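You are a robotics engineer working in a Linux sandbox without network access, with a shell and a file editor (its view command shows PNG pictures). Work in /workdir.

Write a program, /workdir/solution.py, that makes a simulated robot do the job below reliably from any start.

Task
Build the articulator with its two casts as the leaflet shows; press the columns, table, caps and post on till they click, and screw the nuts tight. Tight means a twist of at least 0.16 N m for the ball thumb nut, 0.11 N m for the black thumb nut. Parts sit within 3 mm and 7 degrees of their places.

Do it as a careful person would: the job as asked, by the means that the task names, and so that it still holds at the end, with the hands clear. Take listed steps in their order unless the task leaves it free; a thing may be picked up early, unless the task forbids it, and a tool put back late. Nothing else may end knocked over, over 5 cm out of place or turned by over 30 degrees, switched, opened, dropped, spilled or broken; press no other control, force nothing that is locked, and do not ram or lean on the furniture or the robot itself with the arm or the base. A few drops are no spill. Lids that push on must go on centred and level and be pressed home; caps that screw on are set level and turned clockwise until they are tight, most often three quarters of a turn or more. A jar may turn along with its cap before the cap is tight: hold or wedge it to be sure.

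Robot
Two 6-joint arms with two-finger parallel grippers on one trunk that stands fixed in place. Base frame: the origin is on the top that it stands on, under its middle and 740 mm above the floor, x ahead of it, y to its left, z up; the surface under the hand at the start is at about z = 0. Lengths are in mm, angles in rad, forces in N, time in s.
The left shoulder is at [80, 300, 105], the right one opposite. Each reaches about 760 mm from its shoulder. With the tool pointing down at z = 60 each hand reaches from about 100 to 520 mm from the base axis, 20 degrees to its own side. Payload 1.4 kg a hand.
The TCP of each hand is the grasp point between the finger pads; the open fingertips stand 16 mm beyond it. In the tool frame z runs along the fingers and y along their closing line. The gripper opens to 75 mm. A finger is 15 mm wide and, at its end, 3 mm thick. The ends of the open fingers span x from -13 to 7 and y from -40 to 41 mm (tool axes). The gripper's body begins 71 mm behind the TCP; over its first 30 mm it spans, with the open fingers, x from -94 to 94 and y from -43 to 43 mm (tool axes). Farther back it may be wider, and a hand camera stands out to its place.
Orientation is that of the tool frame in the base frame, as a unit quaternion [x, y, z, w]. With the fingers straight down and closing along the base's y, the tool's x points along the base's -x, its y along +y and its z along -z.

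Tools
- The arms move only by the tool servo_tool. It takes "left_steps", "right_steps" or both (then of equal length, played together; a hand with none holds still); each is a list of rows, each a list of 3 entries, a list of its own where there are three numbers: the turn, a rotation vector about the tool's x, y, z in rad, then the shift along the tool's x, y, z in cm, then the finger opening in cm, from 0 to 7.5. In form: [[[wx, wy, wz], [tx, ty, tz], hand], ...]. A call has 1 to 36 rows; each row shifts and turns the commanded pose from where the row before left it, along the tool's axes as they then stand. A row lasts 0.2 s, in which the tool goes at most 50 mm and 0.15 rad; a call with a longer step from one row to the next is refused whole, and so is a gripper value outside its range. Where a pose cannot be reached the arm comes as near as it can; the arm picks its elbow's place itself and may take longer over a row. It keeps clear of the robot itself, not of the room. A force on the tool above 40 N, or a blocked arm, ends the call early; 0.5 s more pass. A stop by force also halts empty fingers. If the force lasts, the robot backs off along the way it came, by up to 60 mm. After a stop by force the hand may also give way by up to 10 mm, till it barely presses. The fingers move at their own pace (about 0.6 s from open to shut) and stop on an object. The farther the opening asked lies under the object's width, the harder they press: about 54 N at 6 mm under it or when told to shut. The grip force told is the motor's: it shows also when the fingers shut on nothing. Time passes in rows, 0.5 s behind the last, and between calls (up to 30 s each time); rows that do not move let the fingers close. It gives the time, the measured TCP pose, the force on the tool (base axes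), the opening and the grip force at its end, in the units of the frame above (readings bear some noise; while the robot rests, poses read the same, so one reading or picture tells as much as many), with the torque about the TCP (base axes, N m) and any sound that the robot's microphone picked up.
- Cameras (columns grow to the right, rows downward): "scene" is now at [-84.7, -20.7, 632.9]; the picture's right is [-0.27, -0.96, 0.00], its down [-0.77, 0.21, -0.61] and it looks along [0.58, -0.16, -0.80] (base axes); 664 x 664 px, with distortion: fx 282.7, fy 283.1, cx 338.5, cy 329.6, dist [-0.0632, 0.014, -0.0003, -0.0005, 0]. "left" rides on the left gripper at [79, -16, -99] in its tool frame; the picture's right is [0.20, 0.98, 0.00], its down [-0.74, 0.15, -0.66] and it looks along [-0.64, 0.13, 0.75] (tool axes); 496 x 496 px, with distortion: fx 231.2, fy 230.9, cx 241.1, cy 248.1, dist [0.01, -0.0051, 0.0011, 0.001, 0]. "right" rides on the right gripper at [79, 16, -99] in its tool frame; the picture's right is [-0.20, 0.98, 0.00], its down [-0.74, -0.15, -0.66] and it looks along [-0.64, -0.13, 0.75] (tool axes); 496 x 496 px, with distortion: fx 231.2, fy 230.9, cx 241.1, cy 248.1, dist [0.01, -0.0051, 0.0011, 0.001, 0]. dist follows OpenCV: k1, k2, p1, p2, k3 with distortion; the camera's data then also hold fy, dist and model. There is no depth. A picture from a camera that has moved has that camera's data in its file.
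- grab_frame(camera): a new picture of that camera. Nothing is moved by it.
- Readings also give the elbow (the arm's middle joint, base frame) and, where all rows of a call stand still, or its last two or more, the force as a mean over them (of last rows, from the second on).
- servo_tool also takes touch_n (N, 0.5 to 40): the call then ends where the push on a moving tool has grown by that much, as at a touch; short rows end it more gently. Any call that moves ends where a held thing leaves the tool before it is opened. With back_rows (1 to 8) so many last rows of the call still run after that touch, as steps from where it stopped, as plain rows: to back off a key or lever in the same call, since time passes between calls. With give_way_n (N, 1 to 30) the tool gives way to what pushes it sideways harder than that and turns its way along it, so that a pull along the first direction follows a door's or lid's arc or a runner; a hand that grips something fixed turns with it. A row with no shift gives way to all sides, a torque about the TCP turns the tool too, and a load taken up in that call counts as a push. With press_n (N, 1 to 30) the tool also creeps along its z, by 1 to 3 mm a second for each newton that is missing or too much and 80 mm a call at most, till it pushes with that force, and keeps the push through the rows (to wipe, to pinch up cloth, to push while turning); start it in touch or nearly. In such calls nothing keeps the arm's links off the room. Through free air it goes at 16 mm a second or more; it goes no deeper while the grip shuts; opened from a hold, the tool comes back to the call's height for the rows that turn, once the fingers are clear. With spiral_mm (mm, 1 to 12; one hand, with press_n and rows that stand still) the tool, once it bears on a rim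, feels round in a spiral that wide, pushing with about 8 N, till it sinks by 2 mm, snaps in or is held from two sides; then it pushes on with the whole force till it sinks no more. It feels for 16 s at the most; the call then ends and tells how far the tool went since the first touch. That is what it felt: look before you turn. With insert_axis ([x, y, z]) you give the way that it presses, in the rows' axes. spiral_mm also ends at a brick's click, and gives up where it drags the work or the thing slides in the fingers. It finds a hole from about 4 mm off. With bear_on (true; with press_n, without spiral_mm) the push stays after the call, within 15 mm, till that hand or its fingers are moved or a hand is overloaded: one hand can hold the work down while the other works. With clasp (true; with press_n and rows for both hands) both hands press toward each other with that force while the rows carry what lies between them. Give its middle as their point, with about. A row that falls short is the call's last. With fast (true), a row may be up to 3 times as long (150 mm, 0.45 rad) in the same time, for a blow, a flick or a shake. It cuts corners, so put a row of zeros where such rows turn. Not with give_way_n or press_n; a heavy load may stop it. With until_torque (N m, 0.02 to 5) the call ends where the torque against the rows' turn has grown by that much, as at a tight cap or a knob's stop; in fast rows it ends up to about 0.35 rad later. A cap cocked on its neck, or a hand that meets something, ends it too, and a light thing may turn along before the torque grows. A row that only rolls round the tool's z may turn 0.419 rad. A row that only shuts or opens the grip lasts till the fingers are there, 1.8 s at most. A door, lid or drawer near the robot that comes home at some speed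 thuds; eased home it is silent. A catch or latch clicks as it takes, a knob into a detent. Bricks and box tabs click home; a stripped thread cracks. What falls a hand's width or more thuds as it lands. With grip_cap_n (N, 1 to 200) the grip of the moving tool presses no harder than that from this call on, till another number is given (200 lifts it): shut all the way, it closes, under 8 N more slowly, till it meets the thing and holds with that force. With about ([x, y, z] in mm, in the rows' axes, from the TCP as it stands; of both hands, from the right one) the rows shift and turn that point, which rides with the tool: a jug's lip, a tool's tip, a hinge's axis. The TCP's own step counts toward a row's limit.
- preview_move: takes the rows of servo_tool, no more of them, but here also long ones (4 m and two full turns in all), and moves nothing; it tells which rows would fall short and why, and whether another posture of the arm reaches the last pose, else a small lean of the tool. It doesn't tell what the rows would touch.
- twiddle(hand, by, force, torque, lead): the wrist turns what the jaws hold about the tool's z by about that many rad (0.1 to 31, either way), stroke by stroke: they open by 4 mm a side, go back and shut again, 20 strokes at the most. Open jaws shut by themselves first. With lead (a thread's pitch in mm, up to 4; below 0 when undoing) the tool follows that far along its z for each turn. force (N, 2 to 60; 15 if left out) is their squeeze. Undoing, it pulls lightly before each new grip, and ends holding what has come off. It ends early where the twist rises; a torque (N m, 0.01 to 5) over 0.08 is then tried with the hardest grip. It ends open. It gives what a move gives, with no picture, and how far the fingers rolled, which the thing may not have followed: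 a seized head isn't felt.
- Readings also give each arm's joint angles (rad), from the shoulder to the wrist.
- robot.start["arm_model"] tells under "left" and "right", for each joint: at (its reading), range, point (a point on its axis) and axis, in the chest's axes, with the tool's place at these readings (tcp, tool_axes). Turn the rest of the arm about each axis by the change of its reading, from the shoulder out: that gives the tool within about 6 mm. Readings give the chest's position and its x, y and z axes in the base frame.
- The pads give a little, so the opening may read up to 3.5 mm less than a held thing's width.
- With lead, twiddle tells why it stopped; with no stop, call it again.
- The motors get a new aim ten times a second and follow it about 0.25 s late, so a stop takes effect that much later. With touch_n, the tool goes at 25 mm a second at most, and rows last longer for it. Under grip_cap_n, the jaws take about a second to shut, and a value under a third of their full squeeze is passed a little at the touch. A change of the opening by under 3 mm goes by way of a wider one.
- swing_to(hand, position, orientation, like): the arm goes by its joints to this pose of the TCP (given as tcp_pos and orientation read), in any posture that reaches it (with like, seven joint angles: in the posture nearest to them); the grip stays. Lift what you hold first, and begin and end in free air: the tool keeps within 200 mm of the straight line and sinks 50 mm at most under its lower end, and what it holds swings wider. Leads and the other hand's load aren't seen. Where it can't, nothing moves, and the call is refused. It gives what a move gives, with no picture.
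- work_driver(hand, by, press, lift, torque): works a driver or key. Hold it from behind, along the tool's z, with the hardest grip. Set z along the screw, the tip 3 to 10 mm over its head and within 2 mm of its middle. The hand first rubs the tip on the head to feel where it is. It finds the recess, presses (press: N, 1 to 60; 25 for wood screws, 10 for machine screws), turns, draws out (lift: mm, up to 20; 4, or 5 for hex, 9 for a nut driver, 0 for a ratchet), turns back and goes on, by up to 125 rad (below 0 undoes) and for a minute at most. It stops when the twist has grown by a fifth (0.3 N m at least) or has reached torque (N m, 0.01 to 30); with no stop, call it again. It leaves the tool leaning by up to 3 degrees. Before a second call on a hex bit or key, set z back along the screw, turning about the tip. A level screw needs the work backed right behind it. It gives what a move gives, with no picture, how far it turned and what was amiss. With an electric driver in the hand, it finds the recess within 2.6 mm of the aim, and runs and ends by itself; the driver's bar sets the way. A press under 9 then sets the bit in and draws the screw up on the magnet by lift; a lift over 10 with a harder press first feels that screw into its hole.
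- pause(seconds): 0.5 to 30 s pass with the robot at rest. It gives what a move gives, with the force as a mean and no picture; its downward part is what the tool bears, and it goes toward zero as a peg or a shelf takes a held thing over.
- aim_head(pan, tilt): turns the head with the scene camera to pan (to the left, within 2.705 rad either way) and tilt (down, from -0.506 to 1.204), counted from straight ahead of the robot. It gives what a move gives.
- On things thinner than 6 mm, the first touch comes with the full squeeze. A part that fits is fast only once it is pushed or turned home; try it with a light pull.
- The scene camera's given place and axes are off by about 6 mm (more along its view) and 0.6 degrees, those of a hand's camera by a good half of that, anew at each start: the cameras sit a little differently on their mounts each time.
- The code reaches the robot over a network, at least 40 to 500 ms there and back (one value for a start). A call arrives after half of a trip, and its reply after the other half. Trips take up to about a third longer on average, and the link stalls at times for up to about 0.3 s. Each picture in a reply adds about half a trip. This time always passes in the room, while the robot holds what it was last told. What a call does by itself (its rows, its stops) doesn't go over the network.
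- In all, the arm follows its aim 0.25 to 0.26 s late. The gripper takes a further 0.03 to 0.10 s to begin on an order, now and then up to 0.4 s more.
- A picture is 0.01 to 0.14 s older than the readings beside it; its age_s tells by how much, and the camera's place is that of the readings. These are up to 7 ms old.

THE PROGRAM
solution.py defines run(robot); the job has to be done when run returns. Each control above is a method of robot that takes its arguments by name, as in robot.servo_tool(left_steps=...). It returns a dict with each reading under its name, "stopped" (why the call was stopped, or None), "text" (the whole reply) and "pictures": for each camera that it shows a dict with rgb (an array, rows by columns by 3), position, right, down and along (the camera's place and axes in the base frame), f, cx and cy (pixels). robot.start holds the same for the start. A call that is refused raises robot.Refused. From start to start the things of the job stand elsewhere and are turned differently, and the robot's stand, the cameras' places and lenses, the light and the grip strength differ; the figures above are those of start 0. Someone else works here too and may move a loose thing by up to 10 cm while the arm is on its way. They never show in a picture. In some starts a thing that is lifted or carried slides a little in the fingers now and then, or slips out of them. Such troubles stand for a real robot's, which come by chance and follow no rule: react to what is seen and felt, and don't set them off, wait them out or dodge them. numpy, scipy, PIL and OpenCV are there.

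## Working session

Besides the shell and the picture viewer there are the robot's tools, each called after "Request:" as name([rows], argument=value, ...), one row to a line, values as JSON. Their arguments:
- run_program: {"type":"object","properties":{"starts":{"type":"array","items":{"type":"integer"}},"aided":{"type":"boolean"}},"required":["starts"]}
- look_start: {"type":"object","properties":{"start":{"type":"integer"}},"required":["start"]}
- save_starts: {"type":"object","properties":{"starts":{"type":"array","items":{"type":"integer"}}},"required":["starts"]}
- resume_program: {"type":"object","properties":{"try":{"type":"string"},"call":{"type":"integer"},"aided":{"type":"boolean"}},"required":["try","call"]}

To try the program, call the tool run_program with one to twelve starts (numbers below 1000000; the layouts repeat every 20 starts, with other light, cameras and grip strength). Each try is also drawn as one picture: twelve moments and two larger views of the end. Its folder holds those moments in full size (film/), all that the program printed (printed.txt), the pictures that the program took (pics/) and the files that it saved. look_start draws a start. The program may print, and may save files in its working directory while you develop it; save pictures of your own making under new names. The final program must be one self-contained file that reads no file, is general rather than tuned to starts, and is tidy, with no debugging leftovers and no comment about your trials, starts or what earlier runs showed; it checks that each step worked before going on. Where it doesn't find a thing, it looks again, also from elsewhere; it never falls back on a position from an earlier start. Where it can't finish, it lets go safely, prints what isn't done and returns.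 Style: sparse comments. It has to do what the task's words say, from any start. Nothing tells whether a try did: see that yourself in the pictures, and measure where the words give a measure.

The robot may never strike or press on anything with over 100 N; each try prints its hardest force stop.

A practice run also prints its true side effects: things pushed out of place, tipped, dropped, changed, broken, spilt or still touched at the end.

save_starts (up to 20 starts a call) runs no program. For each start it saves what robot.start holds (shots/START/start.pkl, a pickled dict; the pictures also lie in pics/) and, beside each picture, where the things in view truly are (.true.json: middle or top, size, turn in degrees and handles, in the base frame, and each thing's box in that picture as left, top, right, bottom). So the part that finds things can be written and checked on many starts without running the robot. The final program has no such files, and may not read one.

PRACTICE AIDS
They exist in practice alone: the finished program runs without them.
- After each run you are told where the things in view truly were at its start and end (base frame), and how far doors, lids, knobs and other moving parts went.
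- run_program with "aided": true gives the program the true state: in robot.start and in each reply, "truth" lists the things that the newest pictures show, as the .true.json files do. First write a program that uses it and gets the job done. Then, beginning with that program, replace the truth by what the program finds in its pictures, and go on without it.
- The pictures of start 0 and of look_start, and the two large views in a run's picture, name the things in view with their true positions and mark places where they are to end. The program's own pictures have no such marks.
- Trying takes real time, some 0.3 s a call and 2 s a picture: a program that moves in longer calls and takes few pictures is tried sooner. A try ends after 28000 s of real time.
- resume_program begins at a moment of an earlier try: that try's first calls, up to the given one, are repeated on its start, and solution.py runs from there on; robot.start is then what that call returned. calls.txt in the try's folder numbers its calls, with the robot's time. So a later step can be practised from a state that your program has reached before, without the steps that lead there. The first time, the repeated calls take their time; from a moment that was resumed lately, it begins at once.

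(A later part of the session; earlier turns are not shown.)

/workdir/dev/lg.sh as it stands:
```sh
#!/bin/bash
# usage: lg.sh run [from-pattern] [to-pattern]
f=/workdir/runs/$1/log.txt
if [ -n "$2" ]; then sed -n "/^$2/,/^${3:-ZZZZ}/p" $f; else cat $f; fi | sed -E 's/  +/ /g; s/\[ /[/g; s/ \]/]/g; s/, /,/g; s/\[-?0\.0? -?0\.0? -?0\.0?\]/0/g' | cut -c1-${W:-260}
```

```bash
cd /workdir; ls runs/016_start21; ls -la --time-style=full-iso runs/016_start2*/log.txt runs/016_start2*/snap/00{0,1,2}*.pkl | awk '{print $7,$9}'; W=150 dev/lg.sh 016_start21 | grep -vE "^[0-9]+ (t[0-9]|LOOK)|^SNAP|^ off|FIND" | head -150
```

```text
calls.pkl
calls.txt
film
film.png
log.txt
ov
pics
printed.txt
snap
solution.py
05:41:56.638232717 runs/016_start20/log.txt
05:06:55.110144637 runs/016_start20/snap/0017.pkl
06:04:31.798289515 runs/016_start21/log.txt
05:06:57.258144727 runs/016_start21/snap/0017.pkl
06:03:42.814287462 runs/016_start22/log.txt
05:06:56.909319760 runs/016_start22/snap/0017.pkl
06:03:36.898287214 runs/016_start23/log.txt
05:06:37.278143890 runs/016_start23/snap/0017.pkl
ADD red column
 plan 1.7s left c0.32 grip0 pitch 8 slant 8 yaw -74
 ends [0.01 55.17 18.24] [0.07 0.14 -104.78]
ADD blue column
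 plan 3.3s left c0.58 grip0 pitch 24 slant 24 yaw -17
 ends [0.17 -55.05 17.91] [-0.11 1.13 -104.9]
ADD cross bar
 plan 0.5s right c0.21 grip0 pitch 0 slant 0 yaw 90
 seen [-1.54 -0.07 18.13] [0.06 -0.51 -0.19]
 seen [-1.67 -0.66 18.57] [-0.32 -0.51 -0.38]
 seen [0.13 0.46 0.26] [0.2 -0.53 0.29]
 ends [0.03 1.25 84.67] [0.71 0.12 0.38]
ADD left ball nut
 plan 1.7s left c0.32 grip0 pitch 16 slant 16 yaw -31
 seen [0.07 -0.03 6.6] [-0.27 -0.42 0.]
 ends [-0.25 0. 84.72] [0.46 -0.4 15.02]
ADD left ball nut
 range right 15
 stroke 14 [0.29 -0.16 5.91] twist -0.01999999999999999 25.200000000000003 base [4.82 0.23] 0.02
 stroke 14 [0.28 -0.18 5.37] twist 0.0 25.200000000000003 base [4.81 0.4] 0.03
 stroke 14 [0.28 -0.19 4.81] twist -0.04 25.200000000000003 base [4.81 0.47] 0.03
 stroke 14 [0.3 -0.18 4.21] twist -0.0050000000000000044 25.200000000000003 base [4.91 0.58] 0.02
 stroke 14 [0.3 -0.18 3.65] twist -0.010000000000000009 25.200000000000003 base [4.89 0.68] 0.03
 stroke 14 [0.27 -0.19 3.13] twist 0.03 25.200000000000003 base [4.84 0.78] 0.02
 stroke 14 [0.27 -0.18 2.63] twist -0.010000000000000009 25.200000000000003 base [4.88 0.74] 0.02
 stroke 14 [0.26 -0.18 2.01] twist -0.010000000000000009 25.200000000000003 base [4.9 0.79] 0.04
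 stroke 14 [0.25 -0.19 1.44] twist 0.01999999999999999 25.200000000000003 base [4.88 0.72] 0.05
 stroke 14 [0.23 -0.19 0.9] twist 0.0 25.200000000000003 base [4.8 0.84] 0.04
 stroke 14 [0.23 -0.19 0.51] twist 0.16 25.200000000000003 base [4.5 0.95] -0.21
 stroke 4 [0.23 -0.18 0.62] twist 0.16999999999999998 25.200000000000003 base [4.52 0.91] -0.25
 stroke 4 [0.23 -0.18 0.72] twist 0.29 30.200000000000003 base [4.57 0.99] -0.22
ADD right ball nut
 plan 3.2s left c0.57 grip0 pitch 32 slant 32 yaw -18
 seen [0.81 -0.26 6.31] [-0.42 -0.47 0.]
 ends [-0.22 0.65 84.29] [1.13 -0.39 0.22]
ADD right ball nut
 range right 15
 stroke 14 [0.37 0.15 6.13] twist -0.009999999999999995 25.200000000000003 base [4.7 0.56] -0.1
 stroke 14 [0.36 0.13 5.48] twist 0.0050000000000000044 25.200000000000003 base [4.7 0.54] -0.05
 stroke 14 [0.34 0.11 5.] twist -0.039999999999999994 25.200000000000003 base [4.59 0.59] -0.08
 stroke 14 [0.33 0.09 4.53] twist -0.014999999999999986 25.200000000000003 base [4.62 0.61] -0.08
 stroke 14 [0.32 0.08 3.93] twist -0.020000000000000004 25.200000000000003 base [4.69 0.58] -0.09
 stroke 14 [0.29 0.06 3.42] twist 0.0049999999999999906 25.200000000000003 base [4.73 0.59] -0.07
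 stroke 14 [0.29 0.06 2.9] twist 0.020000000000000004 25.200000000000003 base [4.68 0.63] -0.09
 stroke 14 [0.27 0.05 2.32] twist -0.009999999999999995 25.200000000000003 base [4.64 0.63] -0.09
 stroke 14 [0.25 0.05 1.8] twist -0.020000000000000004 25.200000000000003 base [4.65 0.61] -0.04
 stroke 14 [0.24 0.06 1.24] twist -0.020000000000000004 25.200000000000003 base [4.63 0.56] -0.05
 stroke 14 [0.23 0.05 0.87] twist 0.15000000000000002 25.200000000000003 base [4.75 0.61] -0.11
 stroke 4 [0.23 0.05 1.] twist 0.20999999999999996 25.200000000000003 base [4.72 0.51] -0.12
 stroke 4 [0.23 0.05 1.06] twist 0.27999999999999997 30.200000000000003 base [4.77 0.39] -0.13
ADD green plate
 plan 1.7s right c0.66 grip0 pitch 16 slant 16 yaw 138
 seen [0.19 -0.38 0.83] [-0.32 -0.38 0.54]
 ends [-59.74 -0.61 18.98] [-0.19 0.29 0.75]
ADD incisal table
 plan 0.5s left c0.06 grip0 pitch 0 slant 0 yaw -39
 seen [0.86 -0.71 0.67] [-0.25 -0.31 0.]
 ends [-117.65 -0.27 18.75] [-0.27 0.2 104.84]
ADD lower cast
 plan 2.8s right c1.11 grip1 pitch 32 slant 32 yaw 42
 seen [0.06 0.81 0.15] [0.39 -0.49 0.1]
 ends [-0.25 0.85 8.88] [0.77 -0.63 0.12]
ADD wax bite
 plan 0.5s right c0.40 grip0 pitch 8 slant 8 yaw 20
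 seen [0.86 0.54 -0.91] [0.15 -0.29 -0.07]
 ends [-0.53 0.41 35.15] [-0.49 0.55 -0.33]
ADD upper cast
 plan 0.5s right c0.39 grip0 pitch 0 slant 0 yaw -42
 seen [-0.91 -0.38 -0.32] [0.2 -0.08 -0.02]
 ends [-0.89 -0.24 42.68] [-0.37 0.21 -0.02]
ADD orange plate
 plan 1.1s right c0.84 grip1 pitch 24 slant 24 yaw 42
 seen [0.36 0.06 0.2] [0.09 -0.29 0.01]
 ends [0.52 0.3 39.74] [0.18 0.2 0.07]
ADD upper frame
 plan 0.4s right c0.41 grip0 pitch 8 slant 8 yaw 0
 seen [-0.16 0.42 0.65] [0.46 -0.26 0.01]
 ends [-0.24 0.64 118.67] [0. 0.21 0.07]
ADD black nut
 plan 1.0s right c0.27 grip0 pitch 8 slant 8 yaw 77
 seen [-0.55 0.15 6.24] [0.09 -0.45 0.]
 ends [-6.25 -0.03 25.66] [0.06 -0.13 -60.43]
ADD black nut
 range right 16
 stroke 15 [-0.09 0.17 5.78] twist -0.049999999999999996 21.7 base [4.66 -0.27] -0.27
 stroke 15 [-0.08 0.2 5.32] twist 0.015 21.7 base [4.63 -0.32] -0.36
 stroke 15 [-0.06 0.21 4.76] twist 0.009999999999999995 21.7 base [4.42 -0.23] -0.27
 stroke 15 [-0.03 0.23 4.06] twist -0.075 21.7 base [4.69 -0.39] -0.21
 stroke 15 [0.01 0.24 3.39] twist -0.020000000000000004 21.7 base [4.37 -0.31] -0.17
 stroke 15 [0.05 0.27 2.71] twist -0.010000000000000009 21.7 base [4.65 -0.38] -0.17
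 stroke 15 [0.08 0.28 2.] twist -0.009999999999999995 21.7 base [4.51 -1.13] -0.35
 stroke 15 [0.12 0.3 1.37] twist 0.010000000000000009 21.7 base [4.36 -0.71] -0.27
 stroke 15 [0.13 0.3 0.82] twist 0.04000000000000001 21.7 base [4.44 -0.64] -0.22
 stroke 15 [0.17 0.36 0.56] twist 0.22000000000000003 21.7 base [4.77 -1.1] -0.83
 stroke 4 [0.19 0.39 0.66] twist 0.15 21.7 base [4.68 -0.74] -0.87
 stroke 4 [0.22 0.42 0.73] twist 0.22000000000000003 26.7 base [4.87 -0.77] -0.86
ADD post
 plan 3.9s left c0.65 grip0 pitch 32 slant 32 yaw -16
 ends [0.22 -0.57 10.76] [-1.17 -0.64 44.95]
ADD left teal cap
 plan 2.5s right c0.36 grip0 pitch 16 slant 16 yaw 71
 seen [0.99 -0.13 1.23] [0.4 -0.67 -0.]
 ends [0.54 54.95 17.07] [0.78 -0.03 -75.41]
ADD right teal cap
 plan 3.3s right c0.56 grip0 pitch 32 slant 32 yaw 70
 seen [1.31 0.41 1.24] [0.13 -1.2 0.01]
 ends [3.4 -53.69 16.89] [0.6 -0.67 -45.44]
the right teal cap does not sit right
ADD right teal cap
 plan 0.8s right c0.32 grip0 pitch 16 slant 17 yaw 31
 seen [1.18 0.97 0.51] [0.58 -0.88 0.]
 ends [0.74 -54.59 16.8] [0.11 -0.22 -45.34]
ADD incisal pin
 plan 1.6s right c0.63 grip0 pitch 32 slant 30 yaw 25
 seen [1.09 1.84 86.72] [0.07 -0.26 0.]
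 seen [1.26 1.39 32.69] [-0.06 -0.29 0.]
 seen [1.89 1.71 -1.67] [0.01 -0.34 0.]
 ends [-116.01 1.77 -90.72] [0.36 -0.78 -150.24]
the incisal pin does not sit right
ADD incisal pin
 plan 1.1s left c0.65 grip0 pitch 32 slant 33 yaw -71
 seen [0.36 -0.84 86.61] [0.41 -0. -0.]
 seen [0.06 0.33 32.52] [0.66 0.13 -0.]
 seen [1.22 -2.25 -1.85] [-0.59 -0.4 0.]
 ends [-116.55 -2.45 -91.21] [-0.36 0.24 -149.91]
the incisal pin does not sit right
ADD incisal pin
 plan 1.2s right c0.64 grip0 pitch 32 slant 32 yaw 58
 seen [1.01 1.38 88.04] [-0.17 -0.22 0.]
 seen [1.11 1.14 33.58] [-0.03 -0.33 0.]
 seen [1.3 1.31 -1.9] [0.06 -0.4 -0.]
 ends [-116.37 1.39 -90.69] [-0.57 -0.63 -150.51]
the incisal pin does not sit right
ADD incisal pin
 plan 1.1s right c0.67 grip0 pitch 32 slant 31 yaw 53
 seen [1.52 2.03 87.67] [0.16 -0.46 -0.]
 seen [2.19 1.87 33.67] [0.23 -0.77 -0.]
 seen [4. 3.05 -1.92] [1.12 -1.53 0.]
 ends [-113.81 3.12 -91.14] [1.17 0.15 -150.53]
the incisal pin does not sit right
ADD incisal pin
 plan 1.5s right c0.64 grip0 pitch 32 slant 33 yaw 53
 seen [1.44 2.38 86.83] [0.2 -0.23 -0.]
 seen [1.54 1.6 32.27] [0.31 -0.16 -0.]
 seen [1.64 1.81 -2.13] [0.4 -0.17 -0.]
 ends [-116.21 1.83 -90.41] [-0.34 0.23 -150.2]
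the incisal pin does not sit right
ADD incisal pin
 plan 2.0s right c0.64 grip0 pitch 32 slant 32 yaw 55
 seen [1.27 1.36 86.5] [0.47 -0.54 0.]ls: cannot access 'runs/016_start2*/snap/000*.pkl': No such file or directory
ls: cannot access 'runs/016_start2*/snap/002*.pkl': No such file or directory
```

```bash
cd /workdir; for r in runs/015_* runs/014_* runs/013_* runs/016_*; do echo $r $(stat -c %y $r/solution.py | cut -c12-19) $(stat -c %y $r/log.txt | cut -c12-19) $(stat -c %y $r/film.png | cut -c12-19) $(tail -1 $r/calls.txt | cut -c1-40) $(grep -c LOOK $r/log.txt); done; W=170 dev/lg.sh 016_start22 | grep -vE "^[0-9]+ (t[0-9]|LOOK)|^SNAP|^ off|stroke 1[0-9]" | head -170 | tail -150
```

```text
runs/015_start10 03:49:43 03:54:14 00:00:00 44 106.1 s grab_frame 17
runs/015_start11 03:50:08 03:56:58 00:00:00 103 200.1 s grab_frame 36
runs/015_start12 03:50:38 03:57:24 00:00:00 105 209.2 s grab_frame 36
runs/015_start13 03:50:38 03:55:01 00:00:00 44 98.1 s grab_frame 17
runs/015_start14 03:49:43 03:54:10 00:00:00 44 101.4 s grab_frame 17
runs/015_start15 03:49:43 03:54:09 00:00:00 44 102.1 s grab_frame 17
runs/015_start16 03:49:43 03:54:12 00:00:00 44 107.8 s grab_frame 17
runs/015_start17 03:50:36 03:57:18 00:00:00 101 208.9 s grab_frame 36
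runs/015_start18 03:50:08 03:54:39 00:00:00 44 99.0 s grab_frame 17
runs/015_start19 03:50:06 03:56:44 00:00:00 85 197.6 s grab_frame 31
runs/015_start8 03:50:36 03:57:02 00:00:00 93 189.6 s grab_frame 33
runs/015_start9 03:50:09 03:54:38 00:00:00 44 104.7 s grab_frame 17
runs/014_start3 02:00:37 02:04:35 00:00:00 50 100.5 s grab_frame 19
runs/014_start4 02:00:38 03:33:16 00:00:00 1068 2279.5 s grab_frame 421
runs/013_start0 01:23:20 01:37:18 00:00:00 115 310.8 s servo_tool 40
runs/013_start1 01:23:21 01:39:54 00:00:00 171 360.5 s servo_tool 46
runs/013_start2 01:23:46 01:38:41 00:00:00 111 315.4 s servo_tool 38
runs/013_start5 01:23:19 01:31:28 00:00:00 102 212.1 s grab_frame 37
runs/013_start6 01:23:21 01:34:13 00:00:00 169 319.5 s grab_frame 65
runs/013_start8 01:23:48 01:34:46 00:00:00 151 264.7 s grab_frame 54
runs/016_start20 05:04:58 05:41:56 00:00:00 224 914.5 s servo_tool 82
runs/016_start21 05:04:58 06:04:31 00:00:00 581 1376.3 s servo_tool 218
runs/016_start22 05:04:59 06:03:42 00:00:00 621 1360.0 s servo_tool 230
runs/016_start23 05:04:56 06:03:36 00:00:00 604 1391.1 s servo_tool 220
 FIND 9.8s {'base': ([311,-87],0,[0.86,550.23,0.89,0.95]),'rack': ([417,-212],0,[0.96,161.06,0.77,1.0]),'red column': ([423,155],0,[0.98,79.66,0.65,0.97]),'blue column': 
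 FIND 7.5s {'upper cast': ([233,-395],0,[0.97,376.38,0.98,0.8]),'upper frame': ([432,-361],0,[0.87,705.66,0.9,0.95]),'left lock pin': ([418,-171],1,[0.98,77.46,0.63,0.58]
 FIND 3.9s {'cross bar': ([232,54],0,[0.99,455.58,0.98,1.0]),'incisal table': ([302,155],0,[0.82,121.39,0.85,1.0]),'black nut': ([409,-50],0,0)} still ['post','incisal pi
 FIND 1.1s {'right lock pin': ([417,-211],1,[0.94,48.14,0.59,0.58])} still ['post','incisal pin']
 FIND 1.0s {'post': ([302,220],0,[1.0,101.87,0.68,1.0])} still ['incisal pin']
 FIND 0.4s {'incisal pin': ([417,-252],3,[0.97,183.23,0.63,0.71])} still []
ADD red column
 plan 1.8s left c0.35 grip0 pitch 8 slant 8 yaw -72
 ends [0.15 55.3 18.43] [0.11 0.11 -74.49]
ADD blue column
 plan 3.1s left c0.62 grip0 pitch 24 slant 24 yaw -3
 ends [0.04 -55.13 18.64] [-0.38 0.05 -135.51]
ADD cross bar
 plan 0.5s right c0.21 grip0 pitch 0 slant 0 yaw 90
 seen [-0.04 -0.26 -0.53] [0.59 -0.19 -0.06]
 ends [0.01 -0.23 84.91] [0.59 -0.67 -0.1]
ADD left ball nut
 plan 1.7s left c0.32 grip0 pitch 16 slant 16 yaw -18
 seen [0.46 -0.26 6.24] [-0.68 -0.51 0.]
 ends [0.41 0.32 83.91] [0.97 0.28 -165.12]
ADD left ball nut
 range right 15
 stroke 4 [0.15 -0.24 0.02] twist 0.23 25.200000000000003 base [5.14 1.34] -0.24
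 stroke 4 [0.14 -0.24 0.19] twist 0.25 30.200000000000003 base [5.11 1.44] -0.22
ADD right ball nut
 plan 2.8s left c0.57 grip0 pitch 32 slant 32 yaw -2
 seen [0.55 -1. 5.91] [-1.04 -0.75 0.01]
 ends [0.33 1.06 83.62] [0.91 1.7 -135.13]
ADD right ball nut
 range right 16
 stroke 4 [0.26 -0.29 0.63] twist 0.17500000000000002 25.200000000000003 base [5.24 0.96] -0.15
 stroke 4 [0.25 -0.27 0.65] twist 0.135 30.200000000000003 base [5.17 0.96] -0.11
 stroke 4 [0.26 -0.24 0.72] twist 0.14500000000000002 35.2 base [5.25 0.95] -0.13
 stroke 4 [0.27 -0.22 0.8] twist 0.095 40.2 base [5.21 0.87] -0.14
 stroke 4 [0.28 -0.2 0.85] twist 0.10500000000000001 45.2 base [5.18 0.98] -0.13
 stroke 4 [0.28 -0.18 0.84] twist 0.155 50.2 base [5.21 0.95] -0.14
 stroke 4 [0.28 -0.16 0.83] twist 0.525 55 base [5.21 0.94] -0.18
ADD green plate
 plan 1.5s right c0.66 grip0 pitch 16 slant 16 yaw 138
 seen [-1.14 0.01 7.36] [-0.06 -0.34 0.23]
 seen [0.41 -0.71 0.26] [0.23 0.09 -0.39]
 ends [-59.7 -0.81 18.38] [0.09 0.29 -0.24]
ADD incisal table
 plan 0.8s left c0.14 grip0 pitch 0 slant 0 yaw -30
 ends [-117.79 -0.15 18.93] [-0.17 -0.06 45.04]
ADD lower cast
 plan 2.7s right c1.05 grip1 pitch 32 slant 32 yaw 42
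 seen [1.16 0.57 0.39] [0.55 -0.25 0.03]
 ends [0.98 0.54 8.74] [0.55 -0.76 -0.07]
ADD wax bite
 plan 0.7s right c0.39 grip0 pitch 8 slant 8 yaw 20
 seen [0.45 -0.2 -0.43] [0.02 -0.33 0.16]
 ends [-1.19 0.21 36.22] [-0.56 0.3 -0.04]
ADD upper cast
 plan 0.8s right c0.39 grip0 pitch 0 slant 0 yaw -42
 seen [-0.87 -0.05 -0.11] [-0.31 -0.05 -0.24]
 ends [-0.78 0.17 43.17] [-0.61 0.03 -0.29]
ADD orange plate
 plan 1.3s right c0.83 grip1 pitch 24 slant 24 yaw 42
 seen [-0.73 -0.17 0.09] [0.57 -0.76 -0.16]
 ends [-0.17 0.19 39.92] [0.6 0.21 0.01]
ADD upper frame
 plan 0.4s right c0.42 grip0 pitch 8 slant 8 yaw -0
 seen [0.01 -0.46 1.09] [0.33 0.28 0.54]
 ends [0.39 -0.6 118.46] [0.13 0.2 0.69]
ADD black nut
 plan 1.3s right c0.27 grip0 pitch 8 slant 8 yaw 75
 seen [0.3 -0.4 5.58] [0.24 -0.26 -0.]
 ends [-5.77 -0.43 24.65] [0.52 -0.07 -105.39]
ADD black nut
 range right 16
 stroke 4 [-0.07 -0.32 0.66] twist 0.32 21.7 base [4.91 0.33] -1.26
ADD post
 plan 4.0s left c0.64 grip0 pitch 32 slant 32 yaw -28
 ends [0.55 -0.29 10.66] [0.03 -1.41 -105.56]
ADD left teal cap
 plan 2.7s left c0.45 grip0 pitch 24 slant 24 yaw -7
 seen [0.9 -0.58 1.3] [-0.76 -0.48 0.01]
 ends [0.63 54.85 17.33] [0.01 -0.4 -135.3]
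ADD right teal cap
 plan 2.4s right c0.35 grip0 pitch 16 slant 16 yaw 68
 ends [0.16 -54.67 16.82] [-0.42 0.31 -90.04]
ADD incisal pin
 plan 2.6s right c0.62 grip0 pitch 32 slant 30 yaw 23
 seen [1.54 1.71 87.83] [0.45 -0.02 -0.]
 seen [2.02 1.3 32.85] [0.26 0.2 -0.]
 seen [2.69 3.37 -2.3] [0.98 -0.65 -0.]
 ends [-115.43 3.39 -91.51] [-0.11 0.4 -150.61]
the incisal pin does not sit right
ADD incisal pin
 plan 1.7s right c0.63 grip0 pitch 32 slant 32 yaw 61
 seen [1.32 1.83 88.18] [0.4 -0.28 -0.]
 seen [1.13 1.61 33.48] [0.23 -0.09 -0.]
 seen [1.6 1.96 -2.2] [0.27 -0.1 -0.]
 ends [-116.2 2.16 -91.18] [-0.2 0.52 -150.05]
the incisal pin does not sit right
ADD incisal pin
 plan 1.1s right c0.63 grip0 pitch 32 slant 32 yaw 59
 seen [1.36 2.9 87.06] [0.56 -0.33 -0.]
 seen [1.43 2.52 86.48] [0.49 -0.17 -0.]
 seen [1.32 2.36 87.34] [0.5 -0.25 -0.]
 seen [1.95 2.47 33.73] [0.59 -0.69 -0.]
 seen [1.93 2.97 -2.01] [0.66 -0.48 -0.]
 ends [-116.26 2.79 -90.55] [0.13 1.24 -149.7]
the incisal pin does not sit right
ADD incisal pin
 plan 1.1s right c0.65 grip0 pitch 32 slant 33 yaw 55
the incisal pin slipped out of the right hand
 FIND 1.9s {} still ['incisal pin']
 FIND 2.0s {'incisal pin': ([192,-86],0,[0.92,83.01,0.99,0.77])} still []
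 FIND 2.8s {'incisal pin': ([194,-83],2,[0.81,217.55,0.97,0.71])} still []
ADD left lock pin
 plan 2.2s right c0.66 grip0 pitch 16 slant 17 yaw 49
 seen [0.4 1.28 27.63] [0.07 -0.14 -0.]
 seen [0.95 2.09 -2.23] [0.31 -0.28 -0.]
 ends [1.01 30.06 -33.25] [0.94 1.11 -149.82]
ADD right lock pin
 plan 2.4s right c0.66 grip0 pitch 24 slant 25 yaw 2
 seen [-1.62 0.68 38.5] [0.85 -0.29 -0.]
 seen [-1.36 -0.93 37.99] [0.13 0.15 -0.]
 seen [-1.12 -0.2 37.79] [0.39 -0.62 -0.]
 seen [0.35 0.22 40.13] [4.71 -1.21 -0.02]
 seen [0.41 2.13 37.97] [1.45 -0.41 -0.01]
the right lock pin does not go on
ADD right lock pin
 FIND 4.2s {'right lock pin': ([339,125],90,[0.83,120.8,0.67,0.86])} still []
ADD right lock pin
 plan 1.0s None
 plan 4.5s left c5.32 grip0 pitch 104 slant 14 yaw 43
ADD right lock pin
 plan 0.6s None
 plan 4.3s left c5.26 grip0 pitch 104 slant 11 yaw -1
ADD right lock pin
 plan 0.5s None
 plan 2.2s None
 FIND 3.4s {'right lock pin': ([380,75],90,[0.77,159.04,0.91,0.91])} still []
no way to take the right lock pin
ADD right lock pin
 plan 0.7s None
 plan 4.0s left c5.30 grip0 pitch 104 slant 14 yaw 22
ADD right lock pin
 plan 0.7s None
 plan 3.5s left c5.33 grip0 pitch 96 slant 3 yaw -1
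ADD right lock pin
 plan 0.5s None
 plan 2.7s left c5.28 grip0 pitch 96 slant 9 yaw 1
giving up on the right lock pin
Not done: right lock pin,red cap
```

```bash
cd /workdir; W=170 dev/lg.sh 016_start23 | grep -vE "^[0-9]+ (t[0-9]|LOOK)|^SNAP|^ off|stroke 1[0-9]" | tail -n +7 | head -150
```

```text
ADD red column
 plan 2.1s left c0.41 grip0 pitch 16 slant 16 yaw 1
 ends [0.01 55.19 18.56] [-0. 0.16 -135.13]
ADD blue column
 plan 3.1s left c0.64 grip0 pitch 32 slant 32 yaw -12
 ends [0. -54.9 18.61] [-0.01 -0.03 29.61]
ADD cross bar
 plan 0.5s right c0.26 grip0 pitch 8 slant 8 yaw 90
 seen [-0.39 0.58 0.17] [0.07 -0.17 0.15]
 ends [-0.13 0.65 86.] [0.14 -1.76 0.19]
ADD left ball nut
 plan 1.8s left c0.32 grip0 pitch 16 slant 16 yaw -14
 seen [0.13 -0.26 6.34] [-0.52 -0.62 0.]
 ends [-0.11 0.18 84.14] [0.91 -0.35 75.32]
ADD left ball nut
 range right 15
 stroke 4 [0.19 -0.1 0.79] twist 0.13 25.200000000000003 base [4.56 0.7] -0.15
 stroke 4 [0.2 -0.09 0.79] twist 0.2 30.200000000000003 base [4.7 0.88] -0.11
 stroke 4 [0.21 -0.1 0.83] twist 0.16999999999999998 35.2 base [4.69 0.91] -0.1
 stroke 4 [0.2 -0.09 0.79] twist -0.05 40.2 base [4.77 0.96] -0.18
 stroke 4 [0.2 -0.09 0.85] twist 0.37 40.2 base [4.86 1.06] -0.15
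ADD right ball nut
 plan 3.2s left c0.57 grip0 pitch 32 slant 32 yaw -20
 seen [0.69 -0.51 6.45] [-0.84 -0.61 0.]
 ends [0.3 -0.92 83.99] [-0.65 -1.5 -149.57]
ADD right ball nut
 range right 15
 stroke 4 [0.18 -0.16 0.94] twist 0.2 25.200000000000003 base [4.83 0.76] -0.09
 stroke 4 [0.17 -0.15 0.95] twist 0.21000000000000002 30.200000000000003 base [4.86 0.74] -0.13
 stroke 4 [0.16 -0.15 0.95] twist 0.26 35.2 base [4.84 0.69] -0.13
ADD green plate
 plan 1.6s right c0.68 grip0 pitch 16 slant 16 yaw 138
 FIND 6.1s {'green plate': ([252,-189],0,[0.89,411.81,0.65,1.0])} still []
the green plate is not where it was
ADD green plate
 plan 1.4s right c0.85 grip0 pitch 16 slant 16 yaw 135
 seen [0.25 -0.44 0.9] [-0.58 -0.36 0.51]
 ends [-59.61 -0.62 18.98] [-0.23 0.15 0.24]
ADD incisal table
 plan 0.9s left c0.15 grip0 pitch 0 slant 0 yaw -29
 ends [-117.69 -0.15 18.12] [0.15 0.27 15.05]
ADD lower cast
 plan 2.7s right c0.96 grip0 pitch 16 slant 16 yaw 138
missed the lower cast
ADD lower cast
 plan 2.7s right c1.06 grip1 pitch 32 slant 32 yaw 42
 seen [1.4 1.24 0.15] [0.02 -0.2 0.16]
 ends [1.07 0.83 8.8] [-0.8 -0.06 -0.02]
ADD wax bite
 plan 0.6s right c0.42 grip0 pitch 16 slant 16 yaw 20
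 seen [-0.07 0.55 -0.73] [0.11 -0.29 0.04]
 ends [-1.38 0.47 35.36] [-0.06 -0.09 0.07]
ADD upper cast
 plan 0.8s right c0.42 grip0 pitch 0 slant 0 yaw -42
 seen [0.14 -0.09 -0.79] [0.07 -0.41 0.01]
 ends [0.01 0.08 42.31] [-0.22 -0.39 0.04]
ADD orange plate
 plan 1.3s right c0.84 grip2 pitch 16 slant 16 yaw 90
 seen [-0.16 -0.21 0.17] [0.23 -0.12 0.07]
 ends [-0.11 -0.23 39.76] [0. 0.25 0.16]
ADD upper frame
 plan 0.4s right c0.46 grip0 pitch 16 slant 16 yaw -0
 seen [0.21 -0.81 0.68] [0.22 0.2 -0.13]
 ends [0.43 -0.31 118.51] [0.18 -0.04 -0.09]
ADD black nut
 plan 1.2s right c0.37 grip0 pitch 16 slant 16 yaw 82
 seen [0.21 0.2 6.13] [0.01 -0.21 0.]
 ends [-5.77 -0.35 25.5] [0.3 -1.59 44.8]
ADD black nut
 range right 16
 stroke 4 [0.24 -0.32 1.68] twist 0.22999999999999998 21.7 base [4.78 -0.29] -0.44
ADD post
 plan 3.7s left c0.65 grip0 pitch 32 slant 32 yaw -14
 ends [0.63 -0.27 10.66] [-1.56 -0.16 105.11]
ADD left teal cap
 plan 1.6s left c0.45 grip0 pitch 24 slant 24 yaw -6
 seen [0.58 -0.89 1.09] [-0.62 -0.59 0.01]
 ends [0.36 54.75 16.97] [0.16 0.27 89.7]
ADD right teal cap
 plan 2.8s right c0.41 grip0 pitch 16 slant 16 yaw 73
 ends [0.3 -54.85 17.09] [-0.36 0.2 -135.04]
ADD incisal pin
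 plan 2.5s right c0.67 grip0 pitch 32 slant 32 yaw 0
 seen [0.76 1.01 87.75] [0.04 -0.04 -0.]
 seen [0.64 1.19 33.99] [0.01 -0.18 0.]
 seen [0.76 0.8 -1.33] [0.17 -0.34 -0.]
 ends [-117.51 0.62 -90.32] [-1.29 -0.42 -120.07]
ADD left lock pin
 plan 3.0s right c0.77 grip0 pitch 16 slant 17 yaw 49
 seen [0.03 1.07 27.44] [-0.88 0.23 0.01]
 seen [1.25 1.64 -1.74] [0.28 -0.25 0.]
 ends [1.13 29.76 -32.93] [0.84 1.19 -150.26]
ADD right lock pin
 plan 2.1s right c0.69 grip0 pitch 24 slant 25 yaw 7
the incisal pin has lost its place
ADD incisal pin
 FIND 2.7s {'right lock pin': ([273,188],89,[0.91,95.15,0.73,0.74])} still []
ADD incisal pin
 plan 1.1s right c0.73 grip0 pitch 40 slant 38 yaw 49
 seen [1.47 1.93 87.2] [0.16 -0.25 -0.]
 seen [1.45 1.49 31.64] [-0.13 -0.11 0.]
 seen [2.87 2.89 -1.59] [0.27 -0.28 -0.]
 ends [-114.9 3.39 -91.22] [1.27 0.25 -105.18]
the incisal pin does not sit right
ADD incisal pin
 plan 1.8s right c0.73 grip0 pitch 32 slant 33 yaw 52
 seen [1.12 1.13 86.11] [0.12 -0.17 -0.]
 seen [1.25 1.62 32.12] [0.11 -0.25 -0.]
 seen [1.58 2.54 -1.92] [0.23 -0.4 -0.]
 ends [-116.26 2.76 -91.18] [-0.49 0.54 -104.92]
the incisal pin does not sit right
ADD incisal pin
 plan 1.4s right c0.76 grip0 pitch 32 slant 32 yaw 57
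 seen [0.81 1.15 87.16] [-0.01 -0.18 0.]
 seen [1.1 0.75 32.19] [-0.19 -0.08 0.]
 seen [1.4 0.86 -1.88] [0.03 -0.15 0.]
 ends [-116.68 0.86 -91.24] [-0.89 -0.64 -105.29]
ADD right lock pin
 plan 0.5s None
 plan 2.3s None
 FIND 4.1s {'right lock pin': ([271,183],90,[0.81,147.1,0.92,0.92])} still []
no way to take the right lock pin
ADD right lock pin
 plan 0.9s None
 plan 4.5s left c5.40 grip0 pitch 104 slant 14 yaw 68
ADD right lock pin
 plan 0.6s None
 plan 4.4s left c5.24 grip0 pitch 96 slant 4 yaw -1
ADD right lock pin
 plan 0.4s None
 plan 2.8s left c6.21 grip0 pitch 88 slant 2 yaw 68
ADD right lock pin
 plan 1.9s right c1.35 grip0 pitch 40 slant 37 yaw -179
missed the right lock pin
ADD right lock pin
 plan 0.7s None
 plan 2.7s None
 FIND 4.7s {'right lock pin': ([331,123],90,[0.84,157.31,0.98,0.91])} still []
no way to take the right lock pin
ADD right lock pin
 plan 0.8s None
 plan 4.0s left c5.22 grip0 pitch 96 slant 6 yaw 1
 FIND 4.6s {'right lock pin': ([331,124],90,[0.88,180.43,0.88,0.9])} still []
 FIND 3.9s {'right lock pin': ([379,73],90,[0.78,209.41,0.95,0.91])} still []
giving up on the right lock pin
Not done: right lock pin,red cap
```

View /workdir/runs/016_start23/film.png

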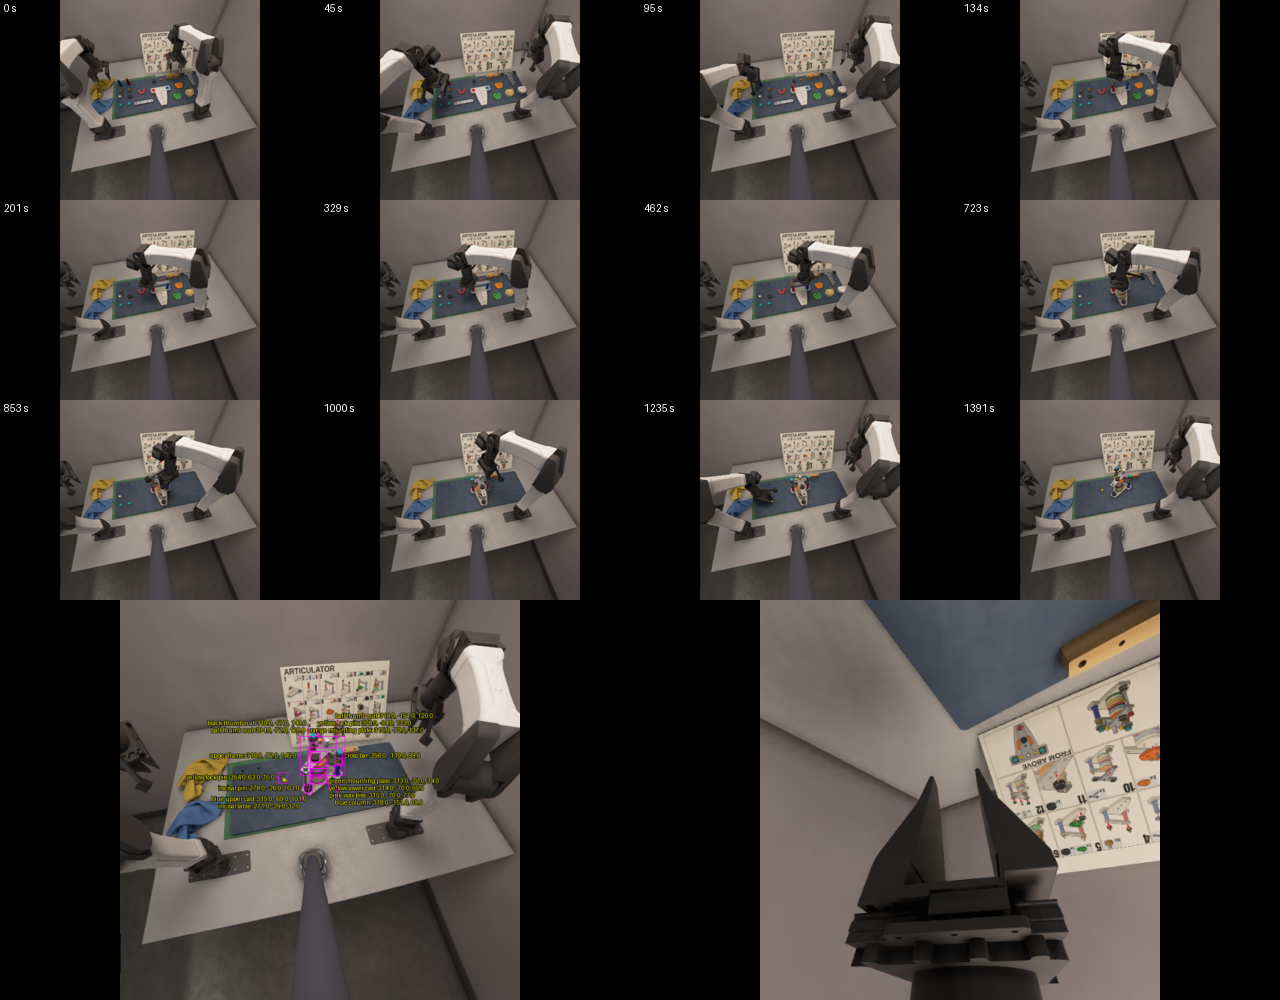

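```bash
cd /workdir; W=230 dev/lg.sh 016_start23 | awk '/pitch 88 slant 2 yaw 68/{f=1} f{print; n++} n>48{exit}'
```

```text
 plan 2.8s left c6.21 grip0 pitch 88 slant 2 yaw 68
564 t1280 l=2rows [4.5 2. -21.6] [0. -0.24 -0.01] g28 -> [373.2,51.1,62.2] F [-1.8,0.8,-2.9] M [-0.04,-0.04,-0.05] gap 28.1 0.1
565 LOOK left 0.5s all 0.84 {'upper frame': [0.25,48.0,0.96,0.02],'right lock pin': [0.86,174.66,0.88,0.9]}
566 t1283 l=4rows [-1.3 -1.7 34.8] [-0. -0.01 -0.01] g28 -> [372.3,52.2,29.4] F [-2.6,1.6,1.0] M [-0.03,0.04,0.0] gap 28.1 0.0
567 LOOK left 0.3s all 0.89 {}
568 t1285 l=3rows [-0.4 -1.1 7.3] [0. -0.01 0.] g28 -> [373.1,52.2,22.7] F [-3.1,2.3,0.0] M [-0.04,0.04,-0.01] gap 28.1 0.1
569 t1286 l=1rows 0 0 g0 grip_cap_n=200 -> [373.4,51.8,22.4] F [4.0,-1.7,2.9] M [0.05,-0.01,0.01] gap 12.6 51.5
570 t1287 l=2rows [0. 0.6 -14.7] [0. -0. -0.01] g0 -> [374.1,51.9,35.7] F [6.7,-3.0,0.7] M [-0.03,0.04,-0.07] gap 12.6 52.3
571 t1295 l=27rows [9.1 83.4 -51.3] [-0.14 0.47 1.13] g0 -> [290.4,99.0,62.1] F [0.8,0.4,1.8] M [-0.01,0.07,0.01] gap 12.6 53.3
572 LOOK left 0.4s all 0.91 {'right lock pin': [0.98,89.53,0.8,0.39]}
573 t1297 l=4rows [-2.8 -1. 16.7] [-0.01 -0.01 0.01] g0 -> [288.2,98.7,43.5] F [2.4,0.0,2.2] M [0.0,0.08,0.03] gap 12.6 52.1
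574 LOOK left 0.3s all 0.88 {'right lock pin': [0.98,92.85,0.83,0.42]}
 off [-0.98 0.58 -2.6] [0.08 0.46 0.34] in hand [-49.51 1.12 16.76]
575 t1300 l=5rows [-2.7 -0.4 7.8] [-0. -0.01 0.] g0 touch_n=10 -> [288.2,99.5,34.9] F [0.8,0.3,1.8] M [-0.03,0.06,-0.02] gap 12.6 52.8
576 t1302 l=5rows [4.9 1.9 -17.8] [-0. 0. -0.01] g22 -> [288.3,99.9,51.3] F [-0.9,-0.2,-2.8] M [-0.03,-0.06,0.01] gap 21.8 0.0
577 LOOK left 0.4s all 0.87 {'right lock pin': [0.8,186.53,0.78,0.9]}
ADD right lock pin
SNAP 577
 plan 1.9s right c1.35 grip0 pitch 40 slant 37 yaw -179
578 t1307 l=10rows [-67.8 292.1 -184.5] [0.03 -0.65 -0.35] g22 -> [311.4,392.2,218.7] F [-1.8,-0.8,-3.9] M [0.03,-0.06,0.06] gap 21.8 0.0
579 t1315 r=30rows [-530.2 -2.6 22.8] [0.35 0.1 -3.45] g28 -> [271.0,88.3,73.3] F [-1.2,0.2,3.7] M [-0.03,0.1,-0.01] gap 27.2 0.1
580 LOOK right 0.8s all 0.89 {'right lock pin': [0.66,198.14,0.91,0.91]}
581 t1318 r=4rows [-17.8 -0.5 29.4] [0.01 0.01 -0.01] g28 -> [274.7,89.1,39.3] F [-0.5,1.1,1.5] M [0.01,0.06,-0.05] gap 27.2 0.1
582 LOOK right 1.0s all 0.82 {}
583 t1321 r=7rows [-6.5 -1.9 8.] [-0.07 0.12 0.05] g28 -> [274.3,86.9,43.5] F [-7.1,-12.5,26.3] M [0.74,3.15,1.41] gap 26.1 0.3
584 t1322 r=1rows 0 0 g0 grip_cap_n=200 -> [274.5,96.7,45.4] F [-7.5,-2.0,24.6] M [-0.09,2.92,0.02] gap 0.0 38.1
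missed the right lock pin
585 t1325 r=6rows [23.4 -7.8 -22.1] [0.05 0.01 0.06] g30 -> [277.7,99.1,61.7] F [-1.2,7.9,-0.2] M [-0.03,0.0,-0.02] gap 30.1 0.0
ADD right lock pin
SNAP 585
 plan 0.7s None
 plan 2.7s None
586 t1338 r=36rows [208.6 53.3 44.8] [-0.22 -0.09 0.96] g30 -> [417.6,-39.5,137.0] F [3.1,13.5,2.4] M [-0.37,0.05,-0.49] gap 29.6 0.1
587 t1344 r=26rows [368.7 -161.8 -60.7] [-0.09 0.12 2.37] g30 -> [308.8,-392.2,214.7] F [3.6,-1.8,3.1] M [0.01,0.12,0.01] gap 30.1 0.1
588 t1346 l=8rows [29.8 -283.5 77.] [0.1 0.46 0.78] g75 -> [295.4,119.5,140.6] F [-1.6,1.8,-2.3] M [0.01,-0.02,-0.1] gap 74.9 0.1
589 LOOK left 1.6s all 0.37 {'base': [0.29,742.0,0.49,0.48],'red column': [0.46,119.68,0.04,0.54],'blue column': [0.47,53.13,0.23,0.22],'cross bar': [0.34,241.76,0.64,0.39],'left ball nut': [0.21,141.85,0.09,0.55],'green plate': [
 FIND 4.7s {'right lock pin': ([331,123],90,[0.84,157.31,0.98,0.91])} still []
no way to take the right lock pin
ADD right lock pin
SNAP 589
 plan 0.8s None
 plan 4.0s left c5.22 grip0 pitch 96 slant 6 yaw 1
590 t1360 l=4rows [6.6 7.3 71.6] [0.02 0.11 -0.43] g28 -> [283.4,132.6,70.4] F [0.1,-2.0,2.0] M [0.05,0.0,-0.06] gap 27.3 0.0
591 LOOK left 0.7s all 0.59 {'base': [0.28,319.79,0.57,0.16],'red column': [0.26,54.65,0.02,0.14]}
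 FIND 4.6s {'right lock pin': ([331,124],90,[0.88,180.43,0.88,0.9])} still []
592 t1367 l=4rows [-6.8 -2.1 34.5] [0.01 -0. -0.01] g28 -> [284.9,133.2,35.3] F [-0.8,0.8,1.6] M [0.07,0.03,-0.06] gap 27.3 0.1
593 LOOK left 0.3s all 0.72 {'base': [0.06,119.04,0.2,0.05]}
594 t1369 l=2rows [-0.7 -1.5 5.3] 0 g28 -> [284.8,132.2,29.8] F [0.7,0.4,2.1] M [0.03,0.03,-0.04] gap 27.3 0.1
595 t1370 l=1rows 0 0 g0 grip_cap_n=200 -> [284.6,132.0,29.8] F [0.7,0.3,1.5] M [0.04,0.05,-0.04] gap 12.6 52.0
```

```bash
cd /workdir; W=210 dev/lg.sh 016_start22 "ADD left lock pin" "the right lock pin does not" 
```

```text
ADD left lock pin
SNAP 489
 plan 2.2s right c0.66 grip0 pitch 16 slant 17 yaw 49
490 t1125 r=22rows [8.4 -200.9 73.] [-0.02 -0.26 -0.35] g28 -> [412.9,-169.1,109.7] F [-0.1,-0.5,1.1] M [0.02,0.05,0.04] gap 27.7 0.0
491 LOOK right 0.3s all 0.89 {'base': [0.61,438.63,0.84,0.22],'left lock pin': [0.79,122.5,0.73,0.53]}
492 t1127 r=3rows [9.4 2.4 32.] [0. -0. -0.01] g28 -> [412.2,-166.4,78.8] F [1.4,-0.2,1.8] M [0.02,0.07,0.03] gap 27.7 0.0
493 LOOK right 0.4s all 0.87 {'base': [0.61,453.1,0.74,0.21]}
494 t1129 r=3rows [2.3 -0.1 7.2] 0 g28 -> [413.7,-166.2,70.3] F [2.7,0.9,2.4] M [0.01,0.03,0.03] gap 27.7 0.1
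495 t1130 r=1rows 0 0 g0 grip_cap_n=200 -> [413.2,-166.2,69.9] F [0.6,-0.3,1.4] M [-0.04,0.05,-0.02] gap 12.6 59.6
496 t1132 r=6rows [-13.7 -0.9 -39.3] 0 g0 -> [414.1,-165.9,110.2] F [3.2,0.3,-2.7] M [0.02,-0.04,0.0] gap 12.7 59.6
497 t1135 r=12rows [-92.8 146.8 -88.6] [-0.22 -0.01 -0.48] g0 -> [306.9,-54.7,222.6] F [3.2,3.1,3.4] M [-0.06,0.03,-0.03] gap 12.6 60.1
498 LOOK right 1.0s all 0.86 {'cross bar': [0.61,127.76,0.96,0.14],'upper cast': [0.5,87.22,0.01,0.09],'left lock pin': [0.89,140.21,0.64,0.56]}
499 t1138 r=4rows [3.7 -0.6 13.9] [-0.01 -0.01 -0.] g0 -> [308.2,-54.0,207.5] F [4.2,3.5,3.7] M [-0.07,-0.02,-0.07] gap 12.6 59.8
500 LOOK right 0.7s all 0.87 {'left lock pin': [0.9,137.53,0.62,0.55]}
 off [-0.92 -0.27 -1.53] [-0.56 0.57 0.] in hand [13.05 -0.01 60.47]
501 t1141 r=5rows [6.6 0.4 16.3] [0.01 -0.01 -0.] g0 touch_n=14 -> [308.1,-53.1,189.2] F [4.9,3.8,3.6] M [-0.09,-0.03,0.03] gap 12.6 60.3
502 LOOK right 0.5s all 0.85 {'left lock pin': [0.94,107.78,0.53,0.4]}
 seen [0.4 1.28 27.63] [0.07 -0.14 -0.]
503 t1144 r=8rows [11.7 0.3 30.5] 0 g0 touch_n=14 -> [307.6,-51.9,159.0] F [3.5,2.6,4.2] M [-0.1,0.04,-0.01] gap 12.6 59.7
504 LOOK right 1.4s all 0.78 {'upper cast': [0.67,254.55,0.02,0.27],'orange plate': [0.53,300.85,0.99,0.37],'right teal cap': [0.53,442.33,0.96,0.81]}
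 seen [0.95 2.09 -2.23] [0.31 -0.28 -0.]
505 t1147 r=5rows [-9.2 -0.1 -19.] [0. -0.01 -0.01] g22 -> [308.9,-50.9,179.6] F [-3.9,-2.9,-3.2] M [0.0,-0.06,-0.04] gap 21.7 0.1
506 LOOK right 0.5s all 0.82 {'right teal cap': [0.62,308.77,0.79,0.59],'left lock pin': [0.92,68.17,0.42,0.28]}
 ends [1.01 30.06 -33.25] [0.94 1.11 -149.82]
ADD right lock pin
SNAP 506
 plan 2.4s right c0.66 grip0 pitch 24 slant 25 yaw 2
507 t1154 r=14rows [67.2 -179.8 46.1] [0.5 -0.1 1.24] g28 -> [407.5,-203.9,111.8] F [5.3,1.8,1.3] M [0.01,0.09,0.09] gap 27.5 0.1
508 LOOK right 0.4s all 0.99 {'right lock pin': [0.89,126.18,0.8,0.54]}
509 t1156 r=4rows [13.2 -3.2 31.4] [0.01 -0.01 0.] g28 -> [412.1,-205.8,78.1] F [0.9,-0.1,2.9] M [0.0,0.07,0.03] gap 27.5 0.0
510 LOOK right 0.3s all 0.96 {}
511 t1158 r=3rows [4.3 -1. 4.3] [-0. 0.01 0.] g28 -> [409.6,-206.6,71.6] F [0.5,0.8,0.6] M [0.0,0.0,0.08] gap 27.5 0.1
512 t1159 r=1rows 0 0 g0 grip_cap_n=200 -> [410.0,-206.7,70.8] F [-2.8,-1.1,0.3] M [0.05,0.04,-0.01] gap 12.7 60.1
513 t1161 r=6rows [-19.6 0.9 -36.3] 0 g0 -> [412.0,-206.8,112.3] F [-2.8,-1.0,-3.4] M [0.07,-0.07,0.02] gap 12.6 60.1
514 t1164 r=13rows [-26.8 139.1 -108.3] [-0.54 0.02 -1.2] g0 -> [309.9,-113.7,222.9] F [3.9,1.8,3.7] M [-0.07,0.08,-0.02] gap 12.6 60.0
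515 LOOK right 1.4s all 0.84 {'cross bar': [0.61,271.52,0.76,0.37],'right lock pin': [0.8,157.4,0.59,0.58]}
516 t1167 r=4rows [6.4 1.8 12.8] [-0.01 -0.04 -0.01] g0 -> [309.6,-112.2,208.9] F [2.3,1.7,3.5] M [-0.04,0.0,-0.04] gap 12.6 59.6
517 LOOK right 1.2s all 0.85 {'red column': [0.62,19.51,0.51,0.1],'right lock pin': [0.81,155.25,0.59,0.58]}
 off [0.84 2.92 -1.38] [-0.89 -0.06 0.01] in hand [18.57 -0.37 59.77]
518 t1171 r=6rows [12.9 0.7 13.1] [-0. -0.02 0.01] g0 touch_n=14 -> [306.4,-116.2,200.3] F [-5.2,-2.9,-1.8] M [-0.01,-0.03,0.0] gap 12.6 60.1 stopped in row 6 (right hand): the force on the tool changed
519 LOOK right 1.0s all 0.85 {'right lock pin': [0.79,145.56,0.5,0.53]}
 seen [-1.62 0.68 38.5] [0.85 -0.29 -0.]
520 t1174 r=5rows [-4.9 -1.5 -8.2] [-0.01 0.01 0.] g0 -> [307.0,-116.6,210.5] F [1.8,-0.5,2.4] M [0.04,0.09,0.03] gap 12.6 60.1
521 LOOK right 1.2s all 0.85 {'left teal cap': [0.61,50.86,0.75,0.47],'right lock pin': [0.85,151.29,0.56,0.56]}
 off [-1.54 -0.59 0.11] [-0.13 0.44 -0.] in hand [18.03 -0.62 60.45]
522 t1178 r=6rows [9.6 -0.6 16.7] [0.01 -0.01 0.01] g0 touch_n=14 -> [307.4,-118.2,200.1] F [-4.3,-2.5,-2.2] M [-0.05,-0.08,-0.02] gap 12.6 59.9 stopped in row 6 (right hand): the force on the tool changed
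523 LOOK right 1.0s all 0.86 {'right lock pin': [0.87,138.44,0.53,0.5]}
 seen [-1.36 -0.93 37.99] [0.13 0.15 -0.]
524 t1180 r=5rows [-5.7 -0.4 -8.4] 0 g0 -> [309.1,-115.1,209.4] F [3.7,1.6,3.1] M [-0.03,0.04,0.04] gap 12.6 60.1
525 LOOK right 1.8s all 0.85 {'right lock pin': [0.73,151.22,0.61,0.56]}
 off [0.49 1.48 -1.24] [-0.07 0.39 -0.] in hand [17.91 -0.67 60.66]
526 t1185 r=6rows [11. 1.2 14.3] 0 g0 touch_n=14 -> [306.3,-117.5,200.0] F [-2.9,-2.0,0.5] M [-0.12,0.06,-0.06] gap 12.6 59.8 stopped in row 6 (right hand): the force on the tool changed
527 LOOK right 1.1s all 0.87 {'right lock pin': [0.83,142.45,0.54,0.52]}
 seen [-1.12 -0.2 37.79] [0.39 -0.62 -0.]
528 t1188 r=5rows [-5.4 -1.4 -8.9] [-0.01 0. 0.] g0 -> [307.9,-117.8,209.7] F [5.7,1.6,3.5] M [-0.02,0.07,-0.03] gap 12.6 59.8
529 LOOK right 0.8s all 0.87 {'right lock pin': [0.93,152.8,0.58,0.57]}
 off [-1.21 -0.87 -1.28] [-0.47 0.87 -0.] in hand [17.83 -0.73 60.94]
530 t1191 r=5rows [9.2 -0. 15.4] [0.01 -0.01 -0.01] g0 touch_n=14 -> [307.7,-118.2,200.1] F [-3.1,-2.9,-1.2] M [0.04,0.0,0.05] gap 12.6 59.6 stopped in row 5 (right hand): the force on the tool changed
531 LOOK right 1.1s all 0.86 {'right lock pin': [0.8,142.76,0.57,0.53]}
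 seen [0.35 0.22 40.13] [4.71 -1.21 -0.02]
532 t1194 r=5rows [-8.1 0.5 -4.6] [-0.01 0.08 0.] g0 -> [309.4,-113.7,208.2] F [0.4,0.7,1.2] M [-0.01,0.03,-0.01] gap 12.6 59.6
533 LOOK right 1.4s all 0.86 {'right lock pin': [0.76,152.64,0.56,0.57]}
 off [-0.48 -1.42 -1.22] [-2.57 0.94 0.01] in hand [17.69 -0.75 59.74]
534 t1197 r=4rows [1.6 0.5 -2.5] [0.01 -0.05 0.] g0 -> [308.4,-116.4,207.7] F [3.7,2.9,2.8] M [-0.05,0.02,-0.08] gap 12.6 60.2
535 LOOK right 1.2s all 0.86 {'red column': [0.62,18.95,0.71,0.1],'right lock pin': [0.86,149.24,0.57,0.55]}
 off [-1.11 -1.2 -2.34] [-0.71 0.52 0.] in hand [17.57 -0.78 60.02]
536 t1201 r=5rows [7.8 -0.1 14.8] [0. -0.02 -0.01] g0 touch_n=14 -> [308.2,-115.1,200.2] F [-0.8,-2.8,0.1] M [-0.02,0.09,0.0] gap 12.6 59.8 stopped in row 5 (right hand): the force on the tool changed
537 LOOK right 1.3s all 0.85 {'right lock pin': [0.82,136.38,0.57,0.5]}
 seen [0.41 2.13 37.97] [1.45 -0.41 -0.01]
538 t1204 r=7rows [-23.1 0.2 -43.5] 0 g0 -> [307.4,-116.5,246.9] F [-2.6,-1.1,-3.5] M [0.06,0.01,0.0] gap 12.6 59.9
the right lock pin does not go on
```

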